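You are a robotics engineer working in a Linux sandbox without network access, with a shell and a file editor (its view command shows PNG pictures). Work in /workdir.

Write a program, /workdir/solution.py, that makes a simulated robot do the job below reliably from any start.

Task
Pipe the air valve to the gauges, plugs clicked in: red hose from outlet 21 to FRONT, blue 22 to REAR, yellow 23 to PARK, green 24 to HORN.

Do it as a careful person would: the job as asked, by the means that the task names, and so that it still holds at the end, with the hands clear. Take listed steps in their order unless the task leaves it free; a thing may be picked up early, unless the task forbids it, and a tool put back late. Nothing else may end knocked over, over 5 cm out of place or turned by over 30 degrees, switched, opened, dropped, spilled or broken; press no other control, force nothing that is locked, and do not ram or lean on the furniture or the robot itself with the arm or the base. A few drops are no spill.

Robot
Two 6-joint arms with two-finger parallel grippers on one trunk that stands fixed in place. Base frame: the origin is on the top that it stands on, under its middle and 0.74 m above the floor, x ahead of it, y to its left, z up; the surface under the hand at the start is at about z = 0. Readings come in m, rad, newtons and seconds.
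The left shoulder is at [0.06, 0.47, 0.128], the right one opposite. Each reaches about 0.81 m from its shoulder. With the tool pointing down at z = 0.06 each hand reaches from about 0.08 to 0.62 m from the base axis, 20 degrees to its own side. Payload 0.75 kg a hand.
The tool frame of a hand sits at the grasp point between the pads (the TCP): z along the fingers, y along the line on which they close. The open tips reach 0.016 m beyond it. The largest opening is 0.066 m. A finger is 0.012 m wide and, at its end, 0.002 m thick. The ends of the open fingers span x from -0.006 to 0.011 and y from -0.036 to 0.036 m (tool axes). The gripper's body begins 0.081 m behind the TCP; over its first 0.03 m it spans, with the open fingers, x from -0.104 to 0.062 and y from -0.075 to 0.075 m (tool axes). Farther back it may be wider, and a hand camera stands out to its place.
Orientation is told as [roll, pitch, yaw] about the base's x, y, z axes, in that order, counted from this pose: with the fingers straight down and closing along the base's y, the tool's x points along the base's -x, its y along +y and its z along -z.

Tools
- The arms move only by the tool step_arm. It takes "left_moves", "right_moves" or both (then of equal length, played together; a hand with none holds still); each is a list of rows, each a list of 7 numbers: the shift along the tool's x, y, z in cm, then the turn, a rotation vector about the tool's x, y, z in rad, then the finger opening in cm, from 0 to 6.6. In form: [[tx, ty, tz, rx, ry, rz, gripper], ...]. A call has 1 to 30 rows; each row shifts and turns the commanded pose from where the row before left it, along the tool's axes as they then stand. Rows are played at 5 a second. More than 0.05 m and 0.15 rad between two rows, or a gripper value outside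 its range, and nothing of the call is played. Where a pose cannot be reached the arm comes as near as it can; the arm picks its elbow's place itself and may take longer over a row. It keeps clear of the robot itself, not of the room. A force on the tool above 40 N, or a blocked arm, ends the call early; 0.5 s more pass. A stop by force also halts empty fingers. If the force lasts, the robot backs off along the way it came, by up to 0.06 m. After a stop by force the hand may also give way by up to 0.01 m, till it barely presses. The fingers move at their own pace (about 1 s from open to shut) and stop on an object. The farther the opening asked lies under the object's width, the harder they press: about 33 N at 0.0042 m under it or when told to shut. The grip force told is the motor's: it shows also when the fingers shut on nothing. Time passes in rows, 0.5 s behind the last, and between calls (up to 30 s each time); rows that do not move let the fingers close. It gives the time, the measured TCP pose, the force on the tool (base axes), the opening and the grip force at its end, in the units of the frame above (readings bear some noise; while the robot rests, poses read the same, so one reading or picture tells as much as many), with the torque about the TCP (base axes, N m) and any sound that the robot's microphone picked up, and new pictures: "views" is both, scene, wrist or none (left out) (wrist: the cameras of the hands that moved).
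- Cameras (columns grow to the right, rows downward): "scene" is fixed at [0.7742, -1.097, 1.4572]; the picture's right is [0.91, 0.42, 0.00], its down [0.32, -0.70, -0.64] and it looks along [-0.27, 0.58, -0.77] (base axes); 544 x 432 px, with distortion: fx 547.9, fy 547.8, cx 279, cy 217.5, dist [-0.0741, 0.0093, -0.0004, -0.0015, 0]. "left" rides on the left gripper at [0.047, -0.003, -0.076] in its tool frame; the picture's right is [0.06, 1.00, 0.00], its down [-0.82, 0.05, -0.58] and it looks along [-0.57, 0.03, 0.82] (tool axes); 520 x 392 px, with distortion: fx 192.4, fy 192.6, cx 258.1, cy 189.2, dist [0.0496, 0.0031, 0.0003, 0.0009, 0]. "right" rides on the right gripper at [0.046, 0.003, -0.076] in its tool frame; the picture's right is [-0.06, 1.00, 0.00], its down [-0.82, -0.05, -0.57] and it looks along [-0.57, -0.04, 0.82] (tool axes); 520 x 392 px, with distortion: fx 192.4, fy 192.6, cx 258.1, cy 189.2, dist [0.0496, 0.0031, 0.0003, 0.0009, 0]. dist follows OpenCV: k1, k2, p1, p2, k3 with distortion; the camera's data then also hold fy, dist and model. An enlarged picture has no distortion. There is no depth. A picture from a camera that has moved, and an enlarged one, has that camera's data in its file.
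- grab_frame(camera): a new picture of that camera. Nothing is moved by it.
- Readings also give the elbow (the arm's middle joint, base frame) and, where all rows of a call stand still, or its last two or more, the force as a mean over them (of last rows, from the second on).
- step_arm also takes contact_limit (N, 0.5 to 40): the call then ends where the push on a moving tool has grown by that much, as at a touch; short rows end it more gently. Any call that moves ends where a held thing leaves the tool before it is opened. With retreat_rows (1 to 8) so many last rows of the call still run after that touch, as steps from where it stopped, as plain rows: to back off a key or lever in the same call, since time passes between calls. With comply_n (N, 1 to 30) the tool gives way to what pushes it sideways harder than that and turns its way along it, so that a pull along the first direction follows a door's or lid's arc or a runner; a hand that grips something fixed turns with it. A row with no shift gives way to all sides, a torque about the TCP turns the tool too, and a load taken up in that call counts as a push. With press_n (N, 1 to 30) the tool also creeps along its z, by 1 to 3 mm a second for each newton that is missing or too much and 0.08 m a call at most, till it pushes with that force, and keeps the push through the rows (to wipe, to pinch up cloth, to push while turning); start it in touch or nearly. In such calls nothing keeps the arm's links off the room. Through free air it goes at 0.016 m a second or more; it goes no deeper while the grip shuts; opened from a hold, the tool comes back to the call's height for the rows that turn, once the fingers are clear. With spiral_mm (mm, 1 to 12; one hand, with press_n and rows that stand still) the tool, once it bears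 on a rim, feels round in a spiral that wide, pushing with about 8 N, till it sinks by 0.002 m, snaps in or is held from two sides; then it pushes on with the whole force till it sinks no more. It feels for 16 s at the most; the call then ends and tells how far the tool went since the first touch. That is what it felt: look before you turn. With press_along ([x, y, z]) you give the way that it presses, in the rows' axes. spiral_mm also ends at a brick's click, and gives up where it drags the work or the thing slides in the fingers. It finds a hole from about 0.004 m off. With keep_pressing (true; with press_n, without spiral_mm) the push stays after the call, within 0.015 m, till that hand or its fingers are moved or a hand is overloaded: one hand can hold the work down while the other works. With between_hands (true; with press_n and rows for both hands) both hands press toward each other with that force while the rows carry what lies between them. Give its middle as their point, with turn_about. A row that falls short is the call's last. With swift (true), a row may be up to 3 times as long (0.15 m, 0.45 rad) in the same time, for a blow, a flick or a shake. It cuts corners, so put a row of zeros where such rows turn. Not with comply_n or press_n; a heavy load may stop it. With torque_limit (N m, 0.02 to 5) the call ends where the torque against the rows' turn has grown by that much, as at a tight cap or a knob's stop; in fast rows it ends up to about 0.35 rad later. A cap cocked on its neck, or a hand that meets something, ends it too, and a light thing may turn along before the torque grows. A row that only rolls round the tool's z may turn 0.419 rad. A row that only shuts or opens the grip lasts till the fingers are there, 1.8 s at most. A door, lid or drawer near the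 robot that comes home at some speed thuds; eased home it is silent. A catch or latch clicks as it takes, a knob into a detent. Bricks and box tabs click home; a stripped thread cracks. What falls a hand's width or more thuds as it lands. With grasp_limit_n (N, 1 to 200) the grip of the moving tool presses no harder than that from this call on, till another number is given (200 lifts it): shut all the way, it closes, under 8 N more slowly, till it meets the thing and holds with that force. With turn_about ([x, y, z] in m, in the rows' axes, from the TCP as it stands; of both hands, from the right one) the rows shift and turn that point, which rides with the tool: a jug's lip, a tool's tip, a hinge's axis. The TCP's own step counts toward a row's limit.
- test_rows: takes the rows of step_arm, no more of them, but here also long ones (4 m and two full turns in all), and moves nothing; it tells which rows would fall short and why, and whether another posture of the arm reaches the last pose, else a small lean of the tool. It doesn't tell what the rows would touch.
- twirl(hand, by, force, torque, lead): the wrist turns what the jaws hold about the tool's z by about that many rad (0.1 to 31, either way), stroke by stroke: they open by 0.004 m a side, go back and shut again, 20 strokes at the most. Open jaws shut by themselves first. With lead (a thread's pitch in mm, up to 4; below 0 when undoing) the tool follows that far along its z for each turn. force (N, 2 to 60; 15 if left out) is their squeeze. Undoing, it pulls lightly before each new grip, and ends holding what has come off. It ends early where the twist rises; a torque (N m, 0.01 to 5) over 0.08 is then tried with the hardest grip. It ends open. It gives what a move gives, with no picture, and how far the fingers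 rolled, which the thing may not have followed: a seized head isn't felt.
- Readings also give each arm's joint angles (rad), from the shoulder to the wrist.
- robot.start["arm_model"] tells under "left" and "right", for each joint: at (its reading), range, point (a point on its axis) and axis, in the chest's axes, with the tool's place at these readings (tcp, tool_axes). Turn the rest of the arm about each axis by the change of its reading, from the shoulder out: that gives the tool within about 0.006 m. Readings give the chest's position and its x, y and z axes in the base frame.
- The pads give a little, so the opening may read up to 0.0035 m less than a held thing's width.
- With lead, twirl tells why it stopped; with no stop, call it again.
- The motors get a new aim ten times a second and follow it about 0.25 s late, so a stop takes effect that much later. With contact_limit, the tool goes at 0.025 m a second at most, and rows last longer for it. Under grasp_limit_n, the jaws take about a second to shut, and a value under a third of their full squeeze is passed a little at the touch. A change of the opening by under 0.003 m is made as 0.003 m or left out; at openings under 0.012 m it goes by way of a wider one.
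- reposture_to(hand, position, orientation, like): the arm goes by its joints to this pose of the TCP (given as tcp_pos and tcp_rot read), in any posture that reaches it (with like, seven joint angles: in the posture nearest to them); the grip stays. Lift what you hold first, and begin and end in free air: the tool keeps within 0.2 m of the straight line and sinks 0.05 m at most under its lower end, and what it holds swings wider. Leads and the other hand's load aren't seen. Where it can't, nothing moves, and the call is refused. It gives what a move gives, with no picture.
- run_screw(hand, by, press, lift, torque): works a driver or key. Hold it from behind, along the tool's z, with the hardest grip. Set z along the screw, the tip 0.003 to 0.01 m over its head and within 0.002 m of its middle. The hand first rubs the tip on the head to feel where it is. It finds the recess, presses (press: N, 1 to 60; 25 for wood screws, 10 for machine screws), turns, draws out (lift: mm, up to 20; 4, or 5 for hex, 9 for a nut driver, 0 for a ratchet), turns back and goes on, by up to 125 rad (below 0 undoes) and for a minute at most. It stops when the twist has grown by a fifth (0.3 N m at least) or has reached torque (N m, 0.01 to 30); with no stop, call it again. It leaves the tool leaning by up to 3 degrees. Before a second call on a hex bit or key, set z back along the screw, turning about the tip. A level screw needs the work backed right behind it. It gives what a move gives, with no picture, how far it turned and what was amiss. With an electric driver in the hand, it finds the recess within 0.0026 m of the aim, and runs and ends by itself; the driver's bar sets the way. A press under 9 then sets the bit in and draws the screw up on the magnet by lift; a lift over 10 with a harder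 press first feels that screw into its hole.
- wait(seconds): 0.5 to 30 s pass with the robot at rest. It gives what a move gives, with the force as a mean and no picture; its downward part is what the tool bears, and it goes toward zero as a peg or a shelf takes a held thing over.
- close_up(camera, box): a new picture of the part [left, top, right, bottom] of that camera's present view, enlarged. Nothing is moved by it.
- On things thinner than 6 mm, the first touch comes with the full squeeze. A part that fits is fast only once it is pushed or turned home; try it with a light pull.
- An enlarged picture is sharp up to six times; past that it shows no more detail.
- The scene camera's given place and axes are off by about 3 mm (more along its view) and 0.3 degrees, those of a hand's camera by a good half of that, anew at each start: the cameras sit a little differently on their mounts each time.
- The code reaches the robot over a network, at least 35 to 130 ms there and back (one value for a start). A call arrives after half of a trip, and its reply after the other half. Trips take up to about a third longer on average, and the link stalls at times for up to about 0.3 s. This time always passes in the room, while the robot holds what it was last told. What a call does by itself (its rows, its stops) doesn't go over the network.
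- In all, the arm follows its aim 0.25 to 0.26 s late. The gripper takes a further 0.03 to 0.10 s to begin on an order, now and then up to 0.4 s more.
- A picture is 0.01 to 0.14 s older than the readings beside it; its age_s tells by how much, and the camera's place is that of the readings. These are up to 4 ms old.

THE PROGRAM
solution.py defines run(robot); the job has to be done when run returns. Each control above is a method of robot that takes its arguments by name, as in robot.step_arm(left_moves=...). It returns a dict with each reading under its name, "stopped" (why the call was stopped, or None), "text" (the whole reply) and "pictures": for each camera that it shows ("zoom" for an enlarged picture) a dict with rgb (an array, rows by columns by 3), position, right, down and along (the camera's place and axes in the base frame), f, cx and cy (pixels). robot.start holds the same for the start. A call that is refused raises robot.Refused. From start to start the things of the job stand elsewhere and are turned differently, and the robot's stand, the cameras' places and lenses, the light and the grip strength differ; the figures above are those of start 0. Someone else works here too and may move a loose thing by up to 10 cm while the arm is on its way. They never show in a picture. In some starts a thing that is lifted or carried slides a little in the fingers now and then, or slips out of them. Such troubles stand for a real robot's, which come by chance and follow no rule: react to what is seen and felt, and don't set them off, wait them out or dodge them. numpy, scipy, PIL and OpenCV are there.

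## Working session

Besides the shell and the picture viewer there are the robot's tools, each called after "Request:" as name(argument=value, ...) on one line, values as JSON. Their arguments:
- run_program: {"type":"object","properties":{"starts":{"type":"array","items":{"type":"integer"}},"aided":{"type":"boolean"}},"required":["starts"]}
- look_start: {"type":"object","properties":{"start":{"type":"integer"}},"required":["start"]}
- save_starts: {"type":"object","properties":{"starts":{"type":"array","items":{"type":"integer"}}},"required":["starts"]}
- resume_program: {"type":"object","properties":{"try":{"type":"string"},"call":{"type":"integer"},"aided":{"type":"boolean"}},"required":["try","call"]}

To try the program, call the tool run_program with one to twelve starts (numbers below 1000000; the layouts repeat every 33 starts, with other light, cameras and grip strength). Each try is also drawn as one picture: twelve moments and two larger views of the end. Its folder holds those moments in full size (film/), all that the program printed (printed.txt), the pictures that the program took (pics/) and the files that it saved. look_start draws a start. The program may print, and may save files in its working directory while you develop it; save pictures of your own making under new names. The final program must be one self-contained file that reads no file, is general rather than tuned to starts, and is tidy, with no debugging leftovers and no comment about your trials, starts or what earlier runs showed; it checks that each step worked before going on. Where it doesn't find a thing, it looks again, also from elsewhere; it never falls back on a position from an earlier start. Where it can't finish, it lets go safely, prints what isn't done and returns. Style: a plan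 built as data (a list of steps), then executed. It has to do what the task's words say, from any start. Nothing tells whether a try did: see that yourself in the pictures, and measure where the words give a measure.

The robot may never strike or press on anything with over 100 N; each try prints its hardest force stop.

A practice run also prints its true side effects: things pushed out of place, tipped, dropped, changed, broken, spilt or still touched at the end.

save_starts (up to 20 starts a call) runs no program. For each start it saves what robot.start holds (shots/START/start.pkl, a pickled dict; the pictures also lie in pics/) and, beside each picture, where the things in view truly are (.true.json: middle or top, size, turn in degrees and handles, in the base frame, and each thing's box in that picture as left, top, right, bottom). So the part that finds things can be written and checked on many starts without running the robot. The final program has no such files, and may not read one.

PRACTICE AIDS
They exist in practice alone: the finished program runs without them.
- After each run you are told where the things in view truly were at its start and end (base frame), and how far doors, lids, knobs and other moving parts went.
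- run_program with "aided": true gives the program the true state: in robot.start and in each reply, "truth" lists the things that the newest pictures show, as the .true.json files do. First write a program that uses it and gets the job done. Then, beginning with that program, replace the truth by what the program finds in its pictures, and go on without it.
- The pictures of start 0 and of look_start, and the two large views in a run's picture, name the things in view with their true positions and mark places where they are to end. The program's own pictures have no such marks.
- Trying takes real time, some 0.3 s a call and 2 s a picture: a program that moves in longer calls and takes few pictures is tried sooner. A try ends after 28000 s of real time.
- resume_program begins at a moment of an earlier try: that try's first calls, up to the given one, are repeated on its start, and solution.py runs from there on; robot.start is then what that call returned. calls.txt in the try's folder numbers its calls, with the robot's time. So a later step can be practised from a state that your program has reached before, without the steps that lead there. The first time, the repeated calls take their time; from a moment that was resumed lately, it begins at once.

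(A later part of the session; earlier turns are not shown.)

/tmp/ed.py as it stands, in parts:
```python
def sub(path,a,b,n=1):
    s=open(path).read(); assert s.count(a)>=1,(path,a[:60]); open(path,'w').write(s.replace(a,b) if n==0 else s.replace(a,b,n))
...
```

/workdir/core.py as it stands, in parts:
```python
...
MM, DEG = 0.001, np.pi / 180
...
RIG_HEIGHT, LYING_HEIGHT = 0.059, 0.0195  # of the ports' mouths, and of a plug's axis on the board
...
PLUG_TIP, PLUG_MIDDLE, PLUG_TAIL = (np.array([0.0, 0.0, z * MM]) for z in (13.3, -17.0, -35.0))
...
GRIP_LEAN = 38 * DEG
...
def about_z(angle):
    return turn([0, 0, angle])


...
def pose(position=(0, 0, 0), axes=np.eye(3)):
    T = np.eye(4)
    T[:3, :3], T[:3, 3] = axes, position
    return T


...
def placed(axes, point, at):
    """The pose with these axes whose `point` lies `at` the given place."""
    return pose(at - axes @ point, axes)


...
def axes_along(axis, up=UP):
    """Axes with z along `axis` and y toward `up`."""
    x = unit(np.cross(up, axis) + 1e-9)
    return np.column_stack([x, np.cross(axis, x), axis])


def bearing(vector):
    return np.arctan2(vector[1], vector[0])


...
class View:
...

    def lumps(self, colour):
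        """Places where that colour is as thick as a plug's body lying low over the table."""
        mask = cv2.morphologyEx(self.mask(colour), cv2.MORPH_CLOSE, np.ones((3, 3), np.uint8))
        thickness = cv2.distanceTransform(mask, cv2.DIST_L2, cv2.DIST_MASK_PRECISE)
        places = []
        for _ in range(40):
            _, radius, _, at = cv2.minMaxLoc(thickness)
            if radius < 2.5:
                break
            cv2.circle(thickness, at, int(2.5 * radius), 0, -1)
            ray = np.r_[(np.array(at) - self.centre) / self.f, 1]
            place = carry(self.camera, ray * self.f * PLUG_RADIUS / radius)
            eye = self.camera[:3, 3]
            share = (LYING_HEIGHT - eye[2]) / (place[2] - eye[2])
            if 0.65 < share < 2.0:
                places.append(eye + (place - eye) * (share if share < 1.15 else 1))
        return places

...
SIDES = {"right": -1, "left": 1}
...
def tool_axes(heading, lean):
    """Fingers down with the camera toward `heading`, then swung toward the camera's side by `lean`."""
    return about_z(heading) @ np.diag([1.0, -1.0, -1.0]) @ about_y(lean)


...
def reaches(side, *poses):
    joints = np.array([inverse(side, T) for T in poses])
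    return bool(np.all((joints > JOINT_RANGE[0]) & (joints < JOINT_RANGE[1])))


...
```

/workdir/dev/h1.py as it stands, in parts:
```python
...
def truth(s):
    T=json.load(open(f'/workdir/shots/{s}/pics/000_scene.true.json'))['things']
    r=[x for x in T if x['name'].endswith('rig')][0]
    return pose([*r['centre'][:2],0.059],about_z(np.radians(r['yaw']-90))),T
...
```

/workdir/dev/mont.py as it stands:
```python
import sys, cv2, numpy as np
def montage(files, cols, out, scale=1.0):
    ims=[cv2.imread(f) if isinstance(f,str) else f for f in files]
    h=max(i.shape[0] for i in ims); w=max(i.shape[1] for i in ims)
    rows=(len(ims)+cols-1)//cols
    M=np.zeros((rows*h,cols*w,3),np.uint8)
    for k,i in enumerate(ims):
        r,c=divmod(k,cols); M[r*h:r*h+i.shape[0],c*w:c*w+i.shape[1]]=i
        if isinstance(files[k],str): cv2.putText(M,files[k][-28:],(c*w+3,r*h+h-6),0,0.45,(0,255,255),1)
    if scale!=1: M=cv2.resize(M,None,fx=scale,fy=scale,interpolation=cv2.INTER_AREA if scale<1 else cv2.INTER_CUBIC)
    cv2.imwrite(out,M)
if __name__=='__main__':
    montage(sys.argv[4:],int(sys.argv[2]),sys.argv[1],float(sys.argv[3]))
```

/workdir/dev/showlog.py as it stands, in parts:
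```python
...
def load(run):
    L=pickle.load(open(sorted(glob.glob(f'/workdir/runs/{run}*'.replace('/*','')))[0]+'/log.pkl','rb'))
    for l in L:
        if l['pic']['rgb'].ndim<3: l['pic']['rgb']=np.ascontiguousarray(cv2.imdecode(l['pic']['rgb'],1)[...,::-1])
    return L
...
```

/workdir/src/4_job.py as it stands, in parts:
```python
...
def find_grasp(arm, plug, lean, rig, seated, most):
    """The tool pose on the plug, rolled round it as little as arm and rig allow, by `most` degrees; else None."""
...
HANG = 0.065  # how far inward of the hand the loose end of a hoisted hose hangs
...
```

```bash
cd /workdir && sed -n 310,620p src/4_job.py
```

```text
        arm.held, arm.route, arm.target = inv(grip_on_plug(lean)), [arm.at], name
        self.sight_held(arm)
        error = inv(arm.held)[:3, 3] - grip_on_plug(lean)[:3, 3]
        if lean == GRIP_LEAN and (error[1] > 0.0035 or abs(error[2]) > 0.008):
            raise Trouble(f"the {arm.side} hand has a poor grip on the {colour} plug")
        self.fumbles[name] = 0

    def can_grip(self, arm, plug, lean, most, spare):
        shifts = spare * np.array([[1, -SIDES[arm.side], 0], [-1, 0, 0]])
        return all(find_grasp(arm, pose(shift) @ plug, lean, self.rig, self.seated, most) is not None for shift in shifts)

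    def handy(self, arm, plug, spare):
        """Whether the plug lies nose outward and its hand can take it as the port needs, with room to spare."""
        return plug[1, 2] * SIDES[arm.side] > 0.6 and lies_flat(plug) and self.can_grip(arm, plug, GRIP_LEAN, 10, spare)

    def any_lean(self, name):
        """A lean of the hand at which it can grip that plug at all; None if there is none."""
        return next((lean * DEG for most, lean in product((10, 30), (15, 0, -15, -30, 30))
                     if self.can_grip(self.arm_of(name), self.plugs[name], lean * DEG, most, 0.005)), None)

    def pick_up(self, colour, names):
        """Takes the hose by its plugs and bends it into an arch. What lies awkwardly is put right first."""
        for _ in range(6):
            if self.holding():
                return
            self.find(colour, names)
            handy = [name for name, plug in self.plugs.items()
                     if self.fumbles[name] < 2 and self.handy(self.arm_of(name), plug, 0.008)]
            movable = sorted((name for name in self.plugs if name not in handy and self.any_lean(name) is not None),
                             key=self.fumbles.__getitem__)
            straight = len(self.plugs) == 2 and apart(*self.plugs.values())[0] > 0.8 * HOSE_SPAN
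            if len(handy) == len(names):
                for name in names:
                    self.take(colour, name)
                for arm in self.holding():
                    arm.route = bend(arm, self.rig, arm.at)
                return self.move({arm: arm.route[1:] for arm in self.holding()}, step=0.025)
            if movable and (not handy or straight and self.fumbles[movable[0]] < 3):
                self.take(colour, movable[0], self.any_lean(movable[0]))
                self.shift(self.arm_of(movable[0]))
            elif handy:
                self.take(colour, handy[0])
                self.catch(self.arm_of(handy[0]))
            else:
                break
        raise Trouble(f"a {colour} plug is out of reach")

    def shift(self, arm):
        """Draws the plug in hand outward to a handy place."""
        outward = SIDES[arm.side]
        x, y, _ = carry(inv(self.rig) @ arm.at @ arm.held, PLUG_MIDDLE)
        x = x if 0.12 < x < 0.24 else self.lane
        far = 0.10 if len(self.seated) % 2 else np.clip(outward * y + 0.02, 0.22, 0.36)
        places = [self.rig @ lying(x, outward * y, (0, outward)) for y in np.arange(far, 0.40, 0.01)]
        down = next((place for place in places if self.handy(arm, place, 0.022)), places[-1]) @ inv(arm.held)
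        height = 0.03 if lies_flat(arm.at @ arm.held) and apart(arm.at, down)[1] < 45 * DEG else 0.10
        self.move({arm: [arm.lifted(height), pose(height * UP) @ down, pose(0.03 * UP) @ down]}, step=0.015)
        self.put_down(arm, down)

    def way_from_lane(self, arm, span):
        """The waypoints by which the plug in hand would have come from a hose lying along the lane."""
        middle = np.clip(-carry(self.rig, [self.lane, 0, 0])[1], -0.11, 0.11)
        place = lying(self.lane, middle + SIDES[arm.side] * span / 2, (0, SIDES[arm.side]))
        return bend(arm, self.rig, self.rig @ place @ inv(arm.held))

    def catch(self, arm):
        """Hoists the hose by the plug in hand, takes its loose end with the other hand and makes an arch of it."""
        colour, name = next((colour, name) for colour, names in HOSES.items() for name in names
                            if arm.target in names and name != arm.target)
        other = self.arm_of(name)
        for _ in HOISTS:
            top = hoisted(arm, self.rig, next(self.hoists))
            arm.route = self.way_from_lane(arm, HOSE_SPAN) + [top]
            self.move({arm: [arm.lifted(np.clip(0.15 - arm.at[2, 3], 0, 0.08)), top], other: [self.home(other)] * 2}, step=0.02)
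            # Its swing dies down for a while; standing on its nose stops it.
            self.play({arm: [top] * 14 + leg(arm.side, top, pose(-0.033 * UP) @ top, 11)})
            x, y, _ = (inv(self.rig) @ top)[:3, 3]
            plug = self.spot(other, colour, (x - 0.02, HANG - SIDES[arm.side] * y, 0.23, 44), [arm.at @ arm.held])
            if plug is not None and self.can_grip(other, plug, GRIP_LEAN, 10, 0.005):
                self.plugs[name] = plug
                self.take(colour, name)
                other.route = self.way_from_lane(other, HOSE_SPAN) + [other.lifted(0.06)]
                self.move({hand: hand.route[:-3:-1] for hand in (arm, other)}, step=0.02)
                arm.route, other.route = arm.route[:-1], other.route[:-1]
                return
        self.lay_down()

    def put_down(self, arm, down):
        self.move({arm: [pose(-0.006 * UP) @ down]}, step=0.004)
        arm.forget_plug()
        self.set_fingers(arm, GRIP_OPENING)
        self.move({arm: [arm.lifted(0.06)]})
        arm.opening = OPEN

    def bring(self):
        """Carries the arch over the other hoses to its ports."""
        for arm in self.holding():
            name, heading = arm.target, heading_at(arm, self.rig, arm.target)
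            if arm.side == "right":
                over = [((0.12, -0.13, 0.23), -np.pi / 2), (stand_off(name, heading, 0.23), heading)]
            else:
                over = [((0.11, 0.13, 0.17), 80 * DEG), ((0.08, min(PORTS[name].y + 0.05, 0.18), 0.17), 75 * DEG)]
            arm.route += [nose_down(arm, self.rig, *waypoint) for waypoint in over + [(stand_off(name, heading), heading)]]
        self.move({arm: arm.route[IN_FRONT:] for arm in self.holding()}, step=0.025)

    # ---- after a mishap

    def retreat(self):
        """Takes the hands back the way they came till they are in front of the rig, and opens the empty ones."""
        for arm in self.arms.values():
            if arm.snapped:
                self.let_go(arm.target)
            elif arm.held is not None and arm.port is not None:
                self.withdraw(arm)
        on_way = [arm for arm in self.arms.values() if len(arm.route) > 1]
        if on_way:
            passed = max(1, min(np.argmin([apart(arm.at, T)[0] for T in arm.route]) for arm in on_way))
            last = min(passed, IN_FRONT)
            self.move({arm: [pose(max(0, arm.route[passed][2, 3] - arm.at[2, 3]) * UP) @ arm.aim]
                       + arm.route[passed:last - 1:-1] for arm in on_way}, step=0.025)
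            for arm in on_way:
                arm.route, arm.port = arm.route[:last + 1], None
        for arm in self.arms.values():
            if arm.held is None:
                self.set_fingers(arm, max(arm.opening, GRIP_OPENING))
                self.move({arm: [arm.lifted(np.clip(0.2 - arm.at[2, 3], 0, 0.06))]})
                arm.opening = OPEN
                arm.forget_plug()
            elif arm not in on_way:
                self.put_down(arm, arm.route[0])

    def rescue(self):
        """Gets hold of an end that was lost high up; otherwise lays the hose down for a fresh start."""
        holding = self.holding()
        if len(holding) == 1 and len(holding[0].route) > 4 and len(self.seated) % 2 == 0:
            self.catch(holding[0])
        else:
            self.lay_down()

    def lay_down(self):
        """Unbends the hose and lays down what the hands hold."""
        for arm in self.holding():
            if len(self.seated) % 2 and len(arm.route) > IN_FRONT:  # the other end is in its port
                arm.route[:IN_FRONT] = self.way_from_lane(arm, 0.24)
        if self.holding():
            self.move({arm: arm.route[:0:-1] for arm in self.holding()}, step=0.025)
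        for arm in self.holding():
            arm.route = arm.route[:1]
        for arm in self.holding():
            self.put_down(arm, arm.route[0])
        if self.rig is not None:
            self.go_home()

    # ---- plugging in

    def over_port(self, arm, height, back=0.0):
        return nose_down(arm, arm.port, about_z(arm.heading) @ [back, 0, height], arm.heading)

    def bearing_on(self, arm, force, tilt=(0, 0, 0)):
        """The pose to command for the plug to push on the port with this force, tilted about its tip."""
        goal = nose_down(arm, arm.port @ pose(min(arm.tip()[2], 0) * UP, turn(tilt)), (0, 0, 0), arm.heading)
        return loaded(arm.side, goal, carry(arm.held, PLUG_TIP), -force * arm.port[:3, 2])

    def feel(self, arm, force, radius):
        """Slides the nose round on the port in a spiral."""
        aim = self.bearing_on(arm, force)
        self.play({arm: leg(arm.side, arm.aim, aim, max(3, rows_needed(arm.side, arm.aim, aim, 0.01))) + swirl(aim, radius)})

    def rock(self, arm, force, angle):
        """Rocks the plug a little about its tip while pushing, which walks it in without jamming."""
        path = []
        for row in range(19):
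            fade = min(1, (18 - row) / 5)
            tilt = about_z(row * np.pi / 6) @ [angle * DEG * min(fade, (row + 1) / 2), 0, 0]
            shake = about_z(-row * np.pi / 3.5) @ [0.003 * fade, 0, 0]
            path.append(pose(shake) @ self.bearing_on(arm, force, tilt))
        self.play({arm: leg(arm.side, arm.aim, path[0], rows_needed(arm.side, arm.aim, path[0], 0.01)) + path[1:]})

    def approach(self, arm, name):
        """Finds the port, from another place if need be, and brings the nose just above it."""
        self.sight_held(arm)
        arm.heading = heading_at(arm, self.rig, name)
        for height, back in ((0.05, 0.06), (0.035, 0.065), (0.06, 0.08), (0.045, 0.045)):
            arm.port = self.rig @ pose(mouth(name))
            self.move({arm: [self.over_port(arm, height, back)]}, step=0.015)
            if self.sight_rig(arm, name):
                self.move({arm: [self.over_port(arm, 0.018)]}, step=0.015)
                if self.sight_port(arm, 0.018):
                    self.settle(arm, self.over_port(arm, 0.007), 0.002)
                    self.sight_held(arm)
                    if self.sight_port(arm, 0.006):
                        return
        self.surveyed = False
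        raise Trouble(f"port {name} is not seen")

    def enter(self, name):
        """Feels the plug's nose into the port's mouth."""
        arm = self.arm_of(name)
        for _ in range(4):
            self.approach(arm, name)
            seen = arm.port
            for radius, force in ((0.008, 8), (0.010, 11), (0.012, 14)):
                arm.port = seen
                self.feel(arm, 5, radius)
                if np.linalg.norm(arm.tip()[:2]) > 0.007:
                    break
                arm.port = seen @ pose([*arm.tip()[:2], 0])
                self.rock(arm, force, 4)
                if arm.tip()[2] < -0.0055:
                    self.sight_held(arm)
                    arm.port = seen @ pose([*carry(inv(seen) @ arm.at @ arm.held, PLUG_TIP)[:2], 0])
                    return
            self.withdraw(arm)
        raise Trouble(f"the plug does not go into port {name}")

    def withdraw(self, arm):
        if arm.tip()[2] < 0.004:
            self.feel(arm, -4, 0.004)
            self.move({arm: [self.over_port(arm, 0.025)]}, step=0.004)

    def push(self, arm, pushes):
        """Pushes harder and harder till the plug clicks or slides in the fingers, then tries it with a light pull."""
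        for force, angle in pushes:
            if not arm.snapped and arm.tip()[2] > -0.018:
                self.rock(arm, force, angle)
        depth = arm.tip()[2]
        self.feel(arm, -4 if arm.snapped else 0, 0.003)
        arm.snapped &= bool(arm.tip()[2] < depth + 0.003)

    def grip_ferrule(self, arm):
        """Shifts the grip up to the ferrule, where the fingers bear on the plug's shoulder and cannot slide."""
        self.set_fingers(arm, 2.6)
        self.sight_held(arm)
        plug = arm.at @ arm.held
        self.settle(arm, plug @ pose(-0.018 * UP) @ grip_on_plug(GRIP_LEAN) @ inv(arm.skew), 0.0015)
        arm.held = inv(arm.at) @ plug
        self.set_fingers(arm, 0)

    def click(self, name):
        arm = self.arm_of(name)
        self.push(arm, BODY_PUSHES)
        if not arm.snapped:
            self.grip_ferrule(arm)
            self.push(arm, SHOULDER_PUSHES)

    def let_go(self, name):
        arm = self.arm_of(name)
        self.seated.add(name)
        if arm.snapped:
            self.clicked.add(name)
        self.move({arm: [arm.at]}, step=0.008)
        heights = (0.012, 0.072, 0.23) if arm.side == "right" else (0.012, 0.072)
        back = [pose(arm.port[:3, :3] @ about_z(arm.heading) @ [0.04, 0, height]) @ arm.at for height in heights]
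        arm.forget_plug()
        self.set_fingers(arm, 2.6)
        self.move({arm: back + [self.home(arm)]})
        arm.opening = OPEN


# ---------------------------------------------------------------- the plan

MISHAPS = 12
RECOVERY = [("retreat",), ("rescue",)]
GIVING_UP = [("retreat",), ("lay_down",)]


def plan(job):
    """The steps that are left, as (action, arguments...)."""
    steps = [] if job.surveyed else [("lay_down",), ("survey",)]
    for colour, ports in HOSES.items():
        names = [name for name in ports if name not in job.seated]
        if names:
            steps += [("pick_up", colour, names), ("bring",)]
            steps += [("enter", name) for name in names]
            steps += [(action, name) for name in names for action in ("click", "let_go")]
    return steps + [("inspect",)]


def execute(job, steps):
    """Tells whether all the steps worked."""
    try:
        for action, *arguments in steps:
            getattr(job, action)(*arguments)
    except (Trouble, job.robot.Refused):
        return False
    return True


def run(robot):
    job = Job(robot)
    done = execute(job, plan(job))
    for _ in range(MISHAPS):
        done = done or execute(job, RECOVERY) and execute(job, plan(job))
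    for _ in range(3):
        done = done or execute(job, GIVING_UP)
    for colour, names in HOSES.items():
        for name in names:
            if name not in job.clicked:
                print(f"Not done: the {colour} hose is not clicked into {name}.")
```

```bash
cd /workdir && cat dev/harness.py; cat dev/inj.py; cat dev/c14.py; cat build.sh; cat dev/ed.py
```

```text
# ================= trial harness (not part of the final program)
import pickle as _pk, time as _time, traceback as _tb
np.set_printoptions(precision=1, suppress=True, linewidth=200)
_LOG, _TXT, _S = [], [], dict(t=0, step='', calls=0)
def _p(*a): _TXT.append(f"{_S['t']:.0f} " + ' '.join(map(str, a)))
def _wrap(cls, name, after=None, before=None):
    f = getattr(cls, name)
    def g(*a, **k):
        if before: before(*a, **k)
        r = f(*a, **k)
        if after: after(r, *a, **k)
        return r
    setattr(cls, name, g)
_STATE = {}
_KEYS = ('aim', 'opening', 'mount', 'route', 'held', 'port', 'heading', 'target', 'snapped', 'skew')
def _snap():
    job = _S.get('job')
    if job is not None:
        _STATE[_S['calls']] = dict(arms={a.side: {k: __import__('copy').copy(getattr(a, k)) for k in _KEYS} for a in job.arms.values()}, seated=set(job.seated), plugs=dict(job.plugs), rig=job.rig, lane=job.lane, step=_S['step'], port=_S.get('port'))
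def _restore(robot):
    job = Job(robot); st = _S['resume']; _S['job'] = job
    for side, d in st['arms'].items():
        for k, v in d.items():
            if v is not None or k != 'aim': setattr(job.arms[side], k, v)
    job.seated = set(st['seated']); job.plugs = dict(st['plugs']); job.rig = st['rig']; job.lane = st.get('lane', 0.147); job.clicked = set(job.seated); job.surveyed = True
    return job
class _Robot:
    def __init__(s, r):
        s.r, s.start, s.Refused = r, dict(r.start), r.Refused
        if _S.get('resume'): s.start['pictures'] = _S['resume']['pictures']
    def close_up(s, **k):
        r = s.r.close_up(**k); p = r['pictures']['zoom']; _S['truth'] = r.get('truth')
        _LOG.append(dict(cam=k['camera'], pic=dict(p, rgb=cv2.imencode('.jpg', p['rgb'][..., ::-1], [1, 97])[1]), tag=_S['step'], fits=[], t=_S['t']))
        _S['calls'] += 1
        return r
    def step_arm(s, **k):
        r = s.r.step_arm(**k); _S['t'] = r['time_s']; _S['calls'] += 1; _snap()
        ex = [l for l in r['text'].split('\n') if not l.startswith(('left_', 'right_', 'chest', 'time_s', 'left joints', 'right joints', 'stopped in', 'stops so far'))]
        if ex or (r['stopped'] and 'as was asked' not in r['stopped']): _p('  !! call', _S['calls'], (r['stopped'] or '')[:150], ex)
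        return r
def _loc(r, v, model, guess, pivot, reach, *a, **k):
    T, q = r; kind = 'plug' if model is plug_edges else 'port' if model is port_edges else 'rig'
    if q > 0: _LOG[-1]['fits'].append((kind, T, q, v.outline(model, T)[1], guess, np.array(pivot), reach))
    _p(f'    pic {len(_LOG)-1} {kind} q {q:.2f} d', (carry(T, pivot) - carry(guess, pivot)) * 1000, 'rot', np.degrees(turn_of(T[:3, :3] @ guess[:3, :3].T)))
_wrap(View, 'locate', _loc)
def _true(arm):
    P = [t for t in _S.get('truth') or [] if t['name'].endswith('plug')]
    if not P: return []
    t = min(P, key=lambda t: np.linalg.norm(t['centre'] - carry(arm.at @ arm.held, [0, 0, -0.0107])))
    return ['TRUE z', t['centre'][2], 'tilt', t.get('tilt')]
def _sp(ok, job, arm, name):
    if not ok: return _p('  sight', name, 'FAILED')
    _p(f'  sight {name} tip', arm.tip() * 1000, 'axis', np.degrees((inv(arm.port) @ arm.at @ arm.held)[:2, 2]), 'skew', np.degrees(turn_of(arm.skew[:3, :3])))
_wrap(Job, 'sight_port', _sp)
_wrap(Job, 'sight_rig', _sp)
_wrap(Job, 'sight_held', lambda r, job, arm: _p('  held', arm.held[:3, 3] * 1000, np.degrees(np.arctan2(*arm.held[[0, 2], 2])).round(1), 'off', (inv(arm.held)[:3, 3] - grip_on_plug(GRIP_LEAN)[:3, 3]) * 1000, 'w', arm.width, *_true(arm)))
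_wrap(Job, 'find', lambda r, job, c, names: _p('  found', {n: ((inv(job.rig) @ p)[:3, 3] * 1000, (inv(job.rig) @ p)[:3, 2]) for n, p in job.plugs.items()}))
_wrap(View, 'match', lambda r, v, model, T, **k: _p(f'    in view {r:.2f}') if k else None)
for _n in ('feel', 'rock'):
    _wrap(Job, _n, lambda r, job, arm, f, *a, _n=_n: _p(f'  {_n} {f}', *a, 'tip', arm.tip() * 1000, 'F', arm.force, 'w', arm.width, 'call', _S['calls']))
_wrap(Job, 'settle', lambda r, job, arm, goal, tol: _p('  settled', (arm.at[:3, 3] - goal[:3, 3]) * 1000, round(np.degrees(apart(arm.at, goal)[1]), 1)))
_wrap(Job, 'take', lambda r, job, c, name, *a: (lambda arm: _p(f'  gripped {arm.side} z', arm.at[2, 3].round(4), 'F', arm.force))(job.arm_of(name)))
_wrap(Job, 'grip_ferrule', lambda r, job, arm: _p('  FERRULE w', arm.width))
def _mv(r, job, routes, *a, **k):
    for arm, route in routes.items():
        bad = [i for i, T in enumerate(route) if not reaches(arm.side, T)]
        _p(f'    moved {arm.side}', (arm.at[:3, 3] - route[-1][:3, 3]) * 1000, *(['UNREACH', bad, inverse(arm.side, route[bad[0]]).round(2).tolist()] if bad else []))
_wrap(Job, 'move', _mv)
def _step(name):
    def before(job, *a):
        _S['step'] = name + ' ' + ' '.join(getattr(x, 'side', None) or str(x) for x in a); _S['job'] = job; _snap(); _p('STEP', _S['step'], 'call', _S['calls'])
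    return before
for _n in ('survey', 'find', 'pick_up', 'shift', 'catch', 'take', 'bring', 'enter', 'click', 'let_go', 'retreat', 'lay_down', 'inspect'):
    if hasattr(Job, _n): _wrap(Job, _n, before=_step(_n))
_ti = Trouble.__init__
def _trouble(self, *a):
    _ti(self, *a); _p('TROUBLE', *a); print(f"{_S['t']:.0f}s [{_S['step']}]", *a)
Trouble.__init__ = _trouble
_run = run
def run(robot):
    R = _Robot(robot); t0 = _time.time()
    try: _run(R)
    except Exception as e:
        _p(_tb.format_exc()); print('EXC', repr(e)[:200])
    finally:
        job = _S.get('job')
        if job is not None:
            print('seated', len(job.seated), 'real', round(_time.time() - t0))
            if job.rig is not None:
                sc = R.start['pictures']['scene']; c = carry(inv(camera_pose(sc)), job.rig[:3, 3] + [0.04, 0, 0.06]); c = c[:2] / c[2] * sc['f'] + [sc['cx'], sc['cy']]
                x, y = np.clip(c - [90, 71], 0, [544 - 180, 432 - 143]); _S['step'] = 'end'
                R.close_up(camera='scene', box=[int(x), int(y), int(x) + 180, int(y) + 143])
        _pk.dump(_LOG, open('log.pkl', 'wb')); _STATE['pictures'] = {c: {k: (np.zeros(v.shape[:2] + (0,), np.uint8) if k == 'rgb' else v) for k, v in p.items()} for c, p in R.start['pictures'].items()}; _pk.dump(_STATE, open('state.pkl', 'wb')); open('trace.txt', 'w').write('\n'.join(_TXT))

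# ---- fault injection (dev only)
_INJ = {}
def _shot(job, tag):
    R = job.robot; keep = _S['step']; _S['step'] = tag
    sc = R.start['pictures']['scene']; c = carry(inv(camera_pose(sc)), job.rig[:3, 3] + [0.10, 0, 0.05]); c = c[:2] / c[2] * sc['f'] + [sc['cx'], sc['cy']]
    x, y = np.clip(c - [150, 119], 0, [544 - 300, 432 - 238])
    R.close_up(camera='scene', box=[int(x), int(y), int(x) + 300, int(y) + 238])
    _p('TRUTH', tag, 'pic', len(_LOG) - 1, [carry(inv(job.rig), t['centre']) * 1000 for t in _S.get('truth') or [] if t['name'] == _S['colour'] + ' hose plug'])
    _S['step'] = keep
def _drop(job, arm):
    _p('INJECT', arm.side); print('inject', arm.side, end=': '); held, arm.held = arm.held, None
    job.set_fingers(arm, 3.0); job.play({arm: [arm.aim] * 3}); _shot(job, 'dropped'); arm.held = held
    job.set_fingers(arm, 0)
_pick, _bring, _play, _approach, _bend = Job.pick_up, Job.bring, Job.play, Job.approach, bend
def _pick2(job, colour, names):
    _S['colour'] = colour
    if 'rng' not in _INJ: _INJ['rng'] = np.random.default_rng(int(abs(job.robot.start['left_tcp_pos'][0]) * 1e5) + _SEED)
    if colour not in _INJ and len(names) == 2:
        r = _INJ['rng']; _INJ[colour] = True
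        _INJ['now'] = (r.choice(['bend', 'bring', 'bring', 'approach']), r.choice(['left', 'right']), r.uniform(0.15, 1), r.choice(['left', 'right']))
    _pick(job, colour, names)
def _play2(job, paths):
    now = _INJ.get('now'); N = len(next(iter(paths.values())))
    if now and len(job.holding()) == 2 and len(paths) == 2 and all(len(a.route) == dict(bend=11, bring=14).get(now[0]) for a in paths):
        _INJ['now'] = None; n = max(1, int(now[2] * N)); _p(now[0], 'row', n, 'of', N); print(now[0], n, N, end=' ')
        _play(job, {a: p[:n] for a, p in paths.items()}); _drop(job, job.arms[now[1]])
        paths = {a: p[n:] for a, p in paths.items()}
    _play(job, paths)
def _approach2(job, arm, name):
    _approach(job, arm, name); now = _INJ.get('now')
    if now and now[0] == 'approach' and arm.side == now[3]:
        _INJ['now'] = None; _drop(job, job.arms[now[1]])
_wrap(Job, 'spot', lambda r, job, *a: job.holding() and _shot(job, 'hung'))
_wrap(Job, 'lay_down', lambda r, job, *a: 'colour' in _S and _shot(job, 'laid'))
Job.pick_up, Job.play, Job.approach = _pick2, _play2, _approach2
_SEED = 0
from h1 import *
from mont import montage
C=pickle.load(open('/tmp/hung.pkl','rb'));ims=[]
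dec=lambda p:dict(p,rgb=cv2.imdecode(p['rgb'],1))
for c in C:
    v=View(dec(c['pics'][0]));pl=v.lumps(c['colour'],*eval(sys.argv[1]))
    if c['true'] is None: continue
    uv=v.pixels(c['true']);pl.sort(key=lambda p:np.linalg.norm(p-c['true']))
    e=np.linalg.norm(pl[0]-c['true']) if pl else 9
    if e>0.035:
        im=np.ascontiguousarray(v.rgb[...,::-1].clip(0,255).astype(np.uint8));m=v.mask(c['colour']);im2=im.copy();im2[m>0]=(255,0,255)
        x,y=np.clip(uv.astype(int)-[50,70],0,[420,252]);ims.append(cv2.resize(np.hstack([im[y:y+140,x:x+100],im2[y:y+140,x:x+100]]),None,fx=2,fy=2));cv2.putText(ims[-1],f"{c['s']}/{c['j']}",(3,20),0,.7,(0,255,255),2)
    print(f"{c['s']}/{c['j']}{c['colour'][0]} n{len(pl)} e{e*1000:.0f}",end=' | ')
if ims: montage(ims[:16],4,'/workdir/view/a.png',0.9)
#!/bin/sh
cd /workdir; cat src/1_head.py src/2_vision.py src/3_arms.py src/4_job.py > core.py
if [ "$1" = final ]; then cp core.py solution.py; else cat core.py dev/harness.py $1 > solution.py; fi
python -c "import ast;ast.parse(open('/workdir/solution.py').read())"
def sub(path,a,b,n=1):
    s=open(path).read(); assert s.count(a)>=1,(path,a[:60]); open(path,'w').write(s.replace(a,b) if n==0 else s.replace(a,b,n))
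def between(path,a,b,new):
    s=open(path).read(); i=s.index(a); j=s.index(b,i); open(path,'w').write(s[:i]+new+s[j:])
V,A,J,H=('/workdir/src/'+n+'.py' for n in ('2_vision','3_arms','4_job','1_head'))
```

```bash
cd /workdir/dev && cp -r ../src /tmp/src_040 && python - <<'E'
from ed import *
sub(V,'''    def lumps(self, colour):
        """Places where that colour is as thick as a plug's body lying low over the table."""''','''    def lumps(self, colour, height):
        """Places where that colour is as thick as a plug's body at about this height, or somewhat above it."""''')
sub(V,'share = (LYING_HEIGHT - eye[2])','share = (height - eye[2])')
E
cd /workdir && ./build.sh && cat dev/h1.py && cd dev && for h in 0.0195 0.035 0.042; do python c14.py "($h,)"; echo; echo; done; python - <<'E'
import pickle
C=pickle.load(open('/tmp/hung.pkl','rb'))
print(C[0].keys(), [ (len(c['pics']), None if c['true'] is None else round(float(c['true'][2]),3)) for c in C])
E
```

```text
import sys,pickle,json,time; sys.path.insert(0,'/workdir/dev')
exec(''.join(open(f'/workdir/src/{n}.py').read() for n in ('1_head','2_vision','3_arms','4_job')))
np.set_printoptions(precision=2,suppress=True,linewidth=180)
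def truth(s):
    T=json.load(open(f'/workdir/shots/{s}/pics/000_scene.true.json'))['things']
    r=[x for x in T if x['name'].endswith('rig')][0]
    return pose([*r['centre'][:2],0.059],about_z(np.radians(r['yaw']-90))),T
def undist(p):
    K=np.array([[p['f'],0,p['cx']],[0,p['fy'],p['cy']],[0,0,1]]);K2=K.copy();K2[1,1]=p['f']
    return dict(p,rgb=cv2.undistort(p['rgb'],K,np.array(p['dist']),None,K2))
if __name__=='__main__':
    for name,port in PORTS.items():
        for h,out in ((0,0),(0.06,0.05),(0.24,0.05)):
            Q=[]
            for s in range(33):
                W,_=truth(s);R=W[:3,:3]@tool_axes(port.heading,GRIP_LEAN-np.pi/2)
                p=carry(W,mouth(name)+about_z(port.heading)@[out,0,h-0.012])
                Q.append(inverse(port.side,placed(R,np.array([0.026,0,0.031]),p)))
            print(name,h,np.min(Q,0),np.max(Q,0))
    for s in range(33):
        st=pickle.load(open(f'/workdir/shots/{s}/start.pkl','rb'));W,_=truth(s);o=[]
        for side in SIDES:
            t=time.time();v=View(undist(st['pictures'][side]));M=v.manifold()
            o.append(None if M is None else np.r_[(carry(M,[.03,.1,0])-carry(W,[.03,.1,0]))[:2]*1000,np.degrees(turn_of((M@inv(W))[:3,:3])[2])].round())
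        print(s,o,round(time.time()-t,2),end=' | ' if s%2==0 else '\n')
_V=View
View=lambda p,c=None:_V(p,camera_pose(p) if c is None else c)
7/17r n8 e9 | 7/55b n3 e11 | 7/60b n13 e36 | 7/136g n4 e12 | 7/143g n7 e42 | 24/25r n6 e35 | 24/31r n5 e21 | 24/38r n2 e183 | 24/53r n5 e22 | 24/99b n4 e177 | 24/106b n7 e145 | 24/113b n8 e27 | 24/198g n7 e29 | 24/205g n7 e29 | 24/212g n6 e38 | 14/25r n6 e86 | 14/31r n6 e18 | 14/38r n5 e18 | 14/96r n3 e22 | 14/99r n5 e13 | 14/104r n6 e20 | 14/109r n6 e13 | 14/112r n3 e26 | 14/115r n6 e22 | 14/127r n4 e7 | 14/132r n5 e12 | 14/135r n9 e10 | 14/138r n3 e8 | 14/142r n2 e16 | 14/145r n3 e10 | 14/149r n5 e10 | 14/152r n4 e11 | 14/155r n4 e11 | 14/186r n8 e10 | 14/232b n7 e29 | 14/332g n6 e19 | 27/25r n7 e29 | 27/75b n7 e25 | 27/82b n5 e111 | 27/86b n8 e28 | 27/131y n9 e28 | 27/138y n2 e13 | 27/142y n6 e15 | 27/146y n2 e66 | 27/149y n3 e64 | 27/152y n2 e21 | 27/155y n2 e21 | 27/158y n2 e10 | 27/161y n8 e22 | 27/168y n7 e22 | 27/174y n9 e25 | 19/17r n8 e26 | 19/57b n5 e35 | 19/59b n7 e61 | 19/66b n9 e63 | 19/126b n3 e75 | 19/130b n8 e91 | 19/137b n7 e68 | 19/158b n3 e102 | 19/169b n7 e73 | 19/198b n3 e68 | 19/202b n7 e70 | 19/209b n7 e82 | 19/325b n0 e9000 | 19/327b n6 e205 | 19/334b n5 e207 | 2/17r n7 e20 | 2/22r n7 e11 | 

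7/17r n7 e15 | 7/55b n4 e7 | 7/60b n9 e12 | 7/136g n3 e20 | 7/143g n5 e14 | 24/25r n7 e12 | 24/31r n4 e101 | 24/38r n2 e159 | 24/53r n4 e10 | 24/99b n4 e144 | 24/106b n4 e144 | 24/113b n7 e7 | 24/198g n7 e4 | 24/205g n5 e4 | 24/212g n5 e11 | 14/25r n5 e87 | 14/31r n7 e26 | 14/38r n4 e93 | 14/96r n2 e7 | 14/99r n4 e7 | 14/104r n6 e8 | 14/109r n5 e6 | 14/112r n4 e6 | 14/115r n5 e6 | 14/127r n4 e33 | 14/132r n4 e43 | 14/135r n7 e37 | 14/138r n2 e41 | 14/142r n2 e48 | 14/145r n1 e42 | 14/149r n4 e38 | 14/152r n3 e31 | 14/155r n3 e40 | 14/186r n6 e21 | 14/232b n7 e10 | 14/332g n6 e20 | 27/25r n7 e5 | 27/75b n8 e2 | 27/82b n5 e111 | 27/86b n7 e6 | 27/131y n7 e21 | 27/138y n2 e19 | 27/142y n6 e23 | 27/146y n3 e11 | 27/149y n3 e5 | 27/152y n3 e12 | 27/155y n2 e40 | 27/158y n3 e4 | 27/161y n7 e14 | 27/168y n6 e14 | 27/174y n8 e9 | 19/17r n7 e7 | 19/57b n5 e8 | 19/59b n7 e26 | 19/66b n9 e33 | 19/126b n3 e38 | 19/130b n8 e52 | 19/137b n7 e33 | 19/158b n3 e59 | 19/169b n7 e35 | 19/198b n3 e33 | 19/202b n7 e33 | 19/209b n7 e45 | 19/325b n0 e9000 | 19/327b n6 e199 | 19/334b n5 e209 | 2/17r n6 e15 | 2/22r n6 e9 | 

7/17r n7 e9 | 7/55b n4 e6 | 7/60b n8 e6 | 7/136g n3 e11 | 7/143g n5 e14 | 24/25r n7 e13 | 24/31r n5 e87 | 24/38r n2 e140 | 24/53r n4 e19 | 24/99b n5 e129 | 24/106b n4 e128 | 24/113b n7 e7 | 24/198g n7 e9 | 24/205g n4 e193 | 24/212g n5 e5 | 14/25r n5 e78 | 14/31r n7 e36 | 14/38r n5 e77 | 14/96r n2 e15 | 14/99r n4 e17 | 14/104r n6 e18 | 14/109r n4 e16 | 14/112r n4 e19 | 14/115r n5 e17 | 14/127r n4 e47 | 14/132r n4 e58 | 14/135r n6 e51 | 14/138r n2 e57 | 14/142r n2 e64 | 14/145r n1 e57 | 14/149r n5 e52 | 14/152r n3 e45 | 14/155r n3 e53 | 14/186r n6 e32 | 14/232b n6 e9 | 14/332g n6 e27 | 27/25r n7 e7 | 27/75b n7 e10 | 27/82b n5 e111 | 27/86b n6 e5 | 27/131y n6 e65 | 27/138y n2 e30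 | 27/142y n5 e36 | 27/146y n3 e45 | 27/149y n3 e27 | 27/152y n3 e43 | 27/155y n2 e13 | 27/158y n2 e31 | 27/161y n6 e22 | 27/168y n5 e23 | 27/174y n7 e17 | 19/17r n6 e7 | 19/57b n5 e6 | 19/59b n8 e12 | 19/66b n9 e24 | 19/126b n3 e23 | 19/130b n8 e36 | 19/137b n7 e19 | 19/158b n3 e40 | 19/169b n7 e20 | 19/198b n3 e20 | 19/202b n7 e17 | 19/209b n7 e29 | 19/325b n0 e9000 | 19/327b n6 e198 | 19/334b n5 e207 | 2/17r n6 e24 | 2/22r n6 e14 | 

dict_keys(['s', 'j', 'colour', 'true', 'pics']) [(2, 0.036), (2, 0.037), (2, 0.037), (2, 0.037), (2, 0.034), (5, 0.031), (6, 0.034), (4, 0.032), (2, 0.031), (6, 0.035), (6, 0.034), (2, 0.037), (6, 0.035), (6, 0.034), (2, 0.037), (5, 0.036), (6, 0.035), (5, 0.034), (2, 0.031), (2, 0.031), (2, 0.03), (2, 0.031), (2, 0.031), (2, 0.03), (2, 0.018), (2, 0.018), (2, 0.017), (2, 0.019), (2, 0.018), (2, 0.018), (2, 0.017), (2, 0.026), (2, 0.016), (2, 0.029), (2, 0.042), (2, 0.036), (2, 0.038), (6, 0.035), (3, 0.033), (2, 0.037), (6, 0.037), (3, 0.025), (3, 0.034), (2, 0.036), (2, 0.036), (2, 0.036), (2, 0.037), (2, 0.036), (6, 0.036), (5, 0.037), (6, 0.036), (4, 0.037), (1, 0.037), (6, 0.037), (6, 0.031), (3, 0.034), (6, 0.037), (6, 0.034), (3, 0.043), (6, 0.037), (3, 0.034), (6, 0.037), (6, 0.037), (1, 0.025), (6, 0.028), (6, 0.028), (2, 0.034), (2, 0.037), (6, None), (6, None), (6, None)]
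```

```bash
cd /workdir/dev && cat > c15.py <<'E'
from h1 import *
class A:
    def __init__(s,side): s.side=side
for s in range(33):
    W,_=truth(s);o=[]
    for side in SIDES:
        out=SIDES[side];other='left' if side=='right' else 'right'
        r=[]
        for h in (90,110,130):
            ys=[y for y in np.arange(-0.2,0.36,0.01) if reaches(side,W@pose(np.array([0.165,y*out,0.365])+about_z(out*h*DEG)@[HANG,0,0],tool_axes(out*h*DEG,-55*DEG)))]
            r.append(round(min(ys)*100) if ys else None)
        # catcher: how far on the holder's side can it take a standing plug leaning 30 deg
        ok=[]
        for y in np.arange(-0.3,0.3,0.01):
            good=True
            for tilt in (0,30,60):
                ax=axes_along(np.array([0,-out*np.sin(tilt*DEG+.01),-np.cos(tilt*DEG)]))
                plug=W@placed(ax,PLUG_TIP,np.array([0.165,y*out,0.016-0.059]))
                good&=find_grasp(A(other),plug,GRIP_LEAN,W,set(),10) is not None
            if good: ok.append(y)
        o.append((side,r,(round(min(ok)*100),round(max(ok)*100)) if ok else None))
    print(s,W[:2,3],round(np.degrees(bearing(W[:3,0]))),o)
E
python c15.py
```

```text
0 [ 0.26 -0.01] 3 [('right', [2, -7, -9], (-30, -5)), ('left', [-1, -7, -7], (-30, -4))]
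1 [0.24 0.06] -3 [('right', [1, -4, -4], (-30, 1)), ('left', [-6, -14, -15], (-30, -9))]
2 [ 0.26 -0.09] 1 [('right', [-8, -16, -17], (-30, -13)), ('left', [7, 1, 0], (-30, 4))]
3 [0.25 0.04] -2 [('right', [1, -5, -5], (-30, 0)), ('left', [-5, -12, -13], (-30, -8))]
4 [ 0.26 -0.09] 6 [('right', [-3, -14, -16], (-30, -12)), ('left', [3, -1, -1], (-30, 3))]
5 [ 0.27 -0.04] -1 [('right', [-3, -11, -12], (-30, -10)), ('left', [7, -2, -3], (-30, -1))]
6 [ 0.25 -0.  ] 2 [('right', [0, -8, -9], (-30, -4)), ('left', [-3, -9, -9], (-30, -4))]
7 [ 0.26 -0.03] 2 [('right', [0, -9, -10], (-30, -8)), ('left', [2, -5, -5], (-30, -3))]
8 [ 0.23 -0.07] 1 [('right', [-10, -16, -16], (-30, -10)), ('left', [3, -3, -3], (-30, 3))]
9 [ 0.22 -0.05] 3 [('right', [-8, -15, -15], (-30, -7)), ('left', [-2, -6, -5], (-30, 2))]
10 [0.24 0.15] -1 [('right', [12, 6, 6], (-30, 12)), ('left', [-18, -20, -20], (-30, -18))]
11 [ 0.23 -0.01] 4 [('right', [-2, -10, -11], (-30, -4)), ('left', [-5, -9, -9], (-30, -2))]
12 [0.26 0.01] -2 [('right', [-1, -8, -8], (-30, -4)), ('left', [1, -8, -9], (-30, -5))]
13 [0.25 0.16] -7 [('right', [8, 5, 6], (-30, 11)), ('left', [-14, -20, -20], (-30, -18))]
14 [0.24 0.12] -3 [('right', [7, 2, 2], (-30, 8)), ('left', [-13, -20, -20], (-30, -14))]
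15 [ 0.25 -0.08] 5 [('right', [-5, -14, -16], (-30, -11)), ('left', [3, -2, -1], (-30, 3))]
16 [ 0.26 -0.07] 0 [('right', [-6, -14, -15], (-30, -12)), ('left', [8, 0, -1], (-30, 2))]
17 [ 0.23 -0.04] 2 [('right', [-5, -12, -13], (-30, -7)), ('left', [-1, -6, -6], (-30, 0))]
18 [0.25 0.04] -2 [('right', [2, -4, -4], (-30, 0)), ('left', [-4, -12, -13], (-30, -8))]
19 [ 0.29 -0.04] 0 [('right', [1, -8, -10], (-30, -10)), ('left', [8, -1, -3], (-30, -3))]
20 [0.25 0.05] 1 [('right', [6, -2, -3], (-30, 1)), ('left', [-7, -13, -14], (-30, -10))]
21 [ 0.24 -0.04] 4 [('right', [-3, -11, -13], (-30, -6)), ('left', [-2, -7, -6], (-30, -1))]
22 [ 0.23 -0.04] 5 [('right', [-4, -12, -13], (-30, -6)), ('left', [-3, -7, -6], (-30, 0))]
23 [0.26 0.  ] -2 [('right', [-1, -8, -8], (-30, -5)), ('left', [1, -7, -8], (-30, -5))]
24 [0.27 0.14] -4 [('right', [10, 5, 5], (-30, 8)), ('left', [-10, -20, -20], (-30, -17))]
25 [ 0.26 -0.02] 2 [('right', [0, -9, -10], (-30, -7)), ('left', [1, -5, -6], (-30, -3))]
26 [0.27 0.01] 1 [('right', [5, -4, -6], (-30, -4)), ('left', [0, -8, -9], (-30, -8))]
27 [0.28 0.08] 4 [('right', [18, 4, 2], (-30, 2)), ('left', [-8, -14, -15], (-30, -15))]
28 [ 0.26 -0.04] -3 [('right', [-6, -12, -13], (-30, -10)), ('left', [8, -1, -3], (-30, 0))]
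29 [ 0.27 -0.02] 0 [('right', [0, -8, -9], (-30, -8)), ('left', [4, -4, -5], (-30, -4))]
30 [ 0.25 -0.04] 6 [('right', [1, -10, -12], (-30, -7)), ('left', [-2, -6, -6], (-30, -2))]
31 [0.25 0.02] -1 [('right', [0, -6, -6], (-30, -2)), ('left', [-3, -10, -11], (-30, -6))]
32 [ 0.27 -0.05] -1 [('right', [-4, -11, -12], (-30, -11)), ('left', [8, -1, -2], (-30, -1))]
```

```bash
cd /workdir && ls tries 2>/dev/null | tail -3; ls | head -30; cat dev/tr.sh; python - <<'E'
import glob,re,numpy as np
D=[]
for f in sorted(glob.glob('/workdir/**/trace.txt',recursive=True)):
    if not re.search(r'/0(3\d|40)_',f): continue
    for l in open(f):
        m=re.search(r'port q ([\d.]+) d \[([^\]]*)\]',l)
        if m and float(m[1])>0.45: D.append((np.linalg.norm(np.array(m[2].split(),float)),float(m[1]),f.split('/')[-2],l.split()[0]))
D.sort(reverse=True);print(len(D));print([(round(d[0]),)+d[1:] for d in D[:25]])
E
```

```text
build.sh
core.py
dev
pics
runs
shots
solution.py
src
start0
view
#!/bin/sh
# tr.sh RUN t0 t1 [grep -v pattern]
awk -v a=$2 -v b=$3 '$1+0>=a && $1+0<=b' /workdir/runs/$1*/trace.txt | grep -v "${4:-zzzz}" | cut -c1-190
125
[(46, 0.72, '040_start14', '1303'), (25, 0.55, '040_start7', '799'), (16, 0.59, '040_start27', '156'), (12, 0.7, '040_start27', '152'), (9, 0.64, '040_start7', '806'), (7, 0.85, '040_start7', '521'), (6, 0.77, '040_start7', '373'), (5, 0.53, '040_start27', '160'), (5, 0.6, '040_start7', '369'), (5, 0.9, '040_start14', '1314'), (5, 0.86, '040_start7', '495'), (4, 0.76, '040_start7', '1018'), (4, 0.86, '040_start24', '767'), (4, 0.89, '040_start24', '263'), (4, 0.81, '040_start14', '1151'), (4, 0.83, '040_start7', '491'), (4, 0.79, '040_start24', '576'), (4, 0.9, '040_start19', '124'), (4, 0.82, '040_start14', '1471'), (4, 0.9, '040_start14', '1122'),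 (4, 0.86, '040_start7', '1043'), (3, 0.85, '040_start7', '138'), (3, 0.91, '040_start24', '1013'), (3, 0.82, '040_start24', '763'), (3, 0.9, '040_start27', '683')]
```

```bash
cd /workdir && dev/tr.sh 040_start14 1290 1320 moved; dev/tr.sh 040_start7 792 810 moved;  dev/tr.sh 040_start27 145 165 moved
```

```text
1291     pic 280 plug q 0.69 d [ 0.6 -1.8  0.9] rot [-2.   3.5 -2.3]
1291     pic 281 plug q 0.58 d [ 0.  -0.1  0.3] rot [-0.1  0.2 -0.1]
1291   held [14.7  0.9 20.8] 49.6 off [ 0.1 -1.7  1.5] w 0.0152 TRUE z 0.02 tilt 87
1291   gripped left z 0.0336 F [ 0.7 -1.4  8.7]
1296 STEP bring  call 684
1301 STEP enter 23 call 685
1301     pic 282 plug q 0.66 d [-0.1 -1.  -0.5] rot [-2.5 -0.5 -4. ]
1301     pic 283 plug q 0.57 d [-0.4  0.4 -0.5] rot [-0.2  0.1 -0. ]
1301   held [20.5 -0.2 20. ] 54.9 off [-0.2 -3.5 -2. ] w 0.0152 TRUE z 0.146 tilt 3
1303     pic 284 rig q 0.35 d [14.7 15.9  4.5] rot [ 3.6 -3.6 -0.7]
1303     pic 284 rig q 0.40 d [-0.3  3.8 -2.2] rot [ 0.6 -0.4 -1.7]
1303     pic 284 rig q 0.40 d [ 0.1  0.  -0. ] rot [-0.  0.  0.]
1303     pic 284 port q 0.72 d [ -5.2  38.2 -24.7] rot [-0.  0. -0.]
1303     in view 0.40
1303   sight 23 tip [  18.3 -110.2   86.2] axis [-2.9 -4.2] skew [-4.7  3.2  2.6]
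1308     pic 285 port q 0.41 d [ 1.  -2.5 17.3] rot [-0.  0. -0.]
1308   sight 0.018 FAILED
1310     pic 286 rig q 0.50 d [ -5.5 -25.  -16.2] rot [-7.4  1.3  2.9]
1310     pic 286 rig q 0.53 d [-0.6  1.8 -1.4] rot [ 0.3  0.3 -0.3]
1310     pic 286 rig q 0.53 d [-0.  0. -0.] rot [0. 0. 0.]
1310     pic 286 port q 0.86 d [-0.4  1.4 -1.2] rot [-0.  0. -0.]
1310     in view 0.53
1310   sight 23 tip [ 18.4 -48.2  46.9] axis [2.  6.9] skew [-0.6 -3.4  1.8]
1314     pic 287 port q 0.90 d [2.3 0.2 4.1] rot [-0. -0. -0.]
1314   sight 0.018 tip [ 1.1 -4.6 15.4] axis [0.6 0. ] skew [-0.6 -3.4  1.8]
793   rock 8 4 tip [-1.2 -0.9 -6.7] F [-1.3 -1.   4.9] w 0.0134 call 399
793     pic 157 plug q 0.69 d [ 0.8  0.3 -0.2] rot [  0.    0.3 -26.3]
793     pic 158 plug q 0.62 d [-0.   0.1  0. ] rot [-0.2  0.4  0.3]
793   held [19.5  1.1 22.4] 53.1 off [-0.7 -1.8 -2.9] w 0.0134 TRUE z 0.075 tilt 3
793 STEP enter HORN call 401
793     pic 159 plug q 0.53 d [-2.2 -0.9 -0.6] rot [ 14.5 -14.1 -29.7]
793     pic 160 plug q 0.59 d [-0.   0.2 -0.4] rot [ 5.5 -8.3 -1.5]
793   held [20.4 -2.1 21. ] 78.9 off [-2.   8.7  2.2] w 0.0132 TRUE z 0.159 tilt 23
797     pic 161 rig q 0.14 d [  7.5 -17.2   6. ] rot [-0.3 -1.3 11.5]
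797     pic 161 rig q 0.21 d [ 1.7 -7.   5.1] rot [ 1.6  0.9 -1.1]
797     pic 161 rig q 0.21 d [-0.  -0.  -0.1] rot [-0. -0.  0.]
797     pic 161 port q 0.33 d [-1.3 -0.9 -0.8] rot [ 0. -0. -0.]
797     in view 0.46
797   sight HORN FAILED
799     pic 162 rig q 0.19 d [ 0.2 17.2 -4.5] rot [  6.6 -10.8  -3.5]
799     pic 162 rig q 0.26 d [-10.8 -19.9  -1.1] rot [ 1.3 -6.   2.6]
799     pic 162 rig q 0.29 d [-3.3 -4.7 -0.3] rot [ 0.3 -0.1  0.1]
799     pic 162 port q 0.55 d [-17.2 -16.1  -7.4] rot [-0. -0. -0.]
799     in view 0.48
799   sight HORN tip [81.5 38.1 25.4] axis [-16.5  -7.7] skew [ -0.8 -18.8  -0.5]
803     pic 163 port q 0.39 d [-20.4  11.2  17. ] rot [ 0. -0.  0.]
803   sight 0.018 FAILED
806     pic 164 rig q 0.26 d [-27.2  -1.    7.3] rot [ -0.2   6.  -11.1]
806     pic 164 rig q 0.43 d [-0.3  4.7  3.9] rot [-1.5  5.8  3.6]
806     pic 164 rig q 0.43 d [0.  0.1 0. ] rot [0. 0. 0.]
806     pic 164 port q 0.64 d [-8.1 -3.6 -2.8] rot [-0.  0.  0.]
806     in view 0.56
806   sight HORN tip [85.2 40.6 82.8] axis [12.1  1.6] skew [-8.8 -7.1 -0.1]
810     pic 165 port q 0.38 d [-8.4 -4.7  9.1] rot [ 0. -0.  0.]
810   sight 0.018 FAILED
145 STEP pick_up red ['21', 'FRONT'] call 80
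145 STEP bring  call 80
150 STEP enter 21 call 81
150     pic 32 plug q 0.73 d [0.1 0.2 0. ] rot [  0.8   0.5 -27.2]
150     pic 33 plug q 0.71 d [-0.1 -0.  -0.2] rot [-0.1  0.1 -0.1]
150   held [18.8  0.2 22.9] 52.6 off [ 0.1 -1.2 -2.6] w 0.0133 TRUE z 0.146 tilt 5
152     pic 34 rig q 0.36 d [ -8.7  -0.7 -10.9] rot [-3.2  3.2  8.8]
152     pic 34 rig q 0.40 d [-1.3  6.9 -5. ] rot [-3.6  1.7  1.4]
152     pic 34 rig q 0.40 d [-0.   0.1 -0.1] rot [-0.  0. -0.]
152     pic 34 port q 0.70 d [ 1.8 -9.2  6.7] rot [-0. -0. -0.]
152     in view 0.40
152   sight 21 tip [ -3.6 -67.5  61.4] axis [7.  6.1] skew [12.  -5.5  1.1]
156     pic 35 port q 0.59 d [-14.   -1.9  -7.2] rot [ 0.  0. -0.]
156   sight 0.018 tip [14.7 -2.4 28.7] axis [0.3 0.3] skew [12.  -5.5  1.1]
160   settled [ 0.2 -1.1  0.6] 0.2
160     pic 36 plug q 0.72 d [-0.2  0.3 -0. ] rot [  0.3   0.  -26.7]
160     pic 37 plug q 0.67 d [-0.1  0.3  0. ] rot [-0.2 -0.  -0.4]
160   held [16.5 -4.5 24.3] 47.7 off [-1.8 -1.3 -2.7] w 0.0133 TRUE z 0.086 tilt 7
160     pic 38 port q 0.53 d [-3.1 -4.2  1.6] rot [ 0. -0. -0.]
160   sight 0.006 tip [3.6 3.3 6. ] axis [0.2 0. ] skew [12.  -5.5  1.1]
```

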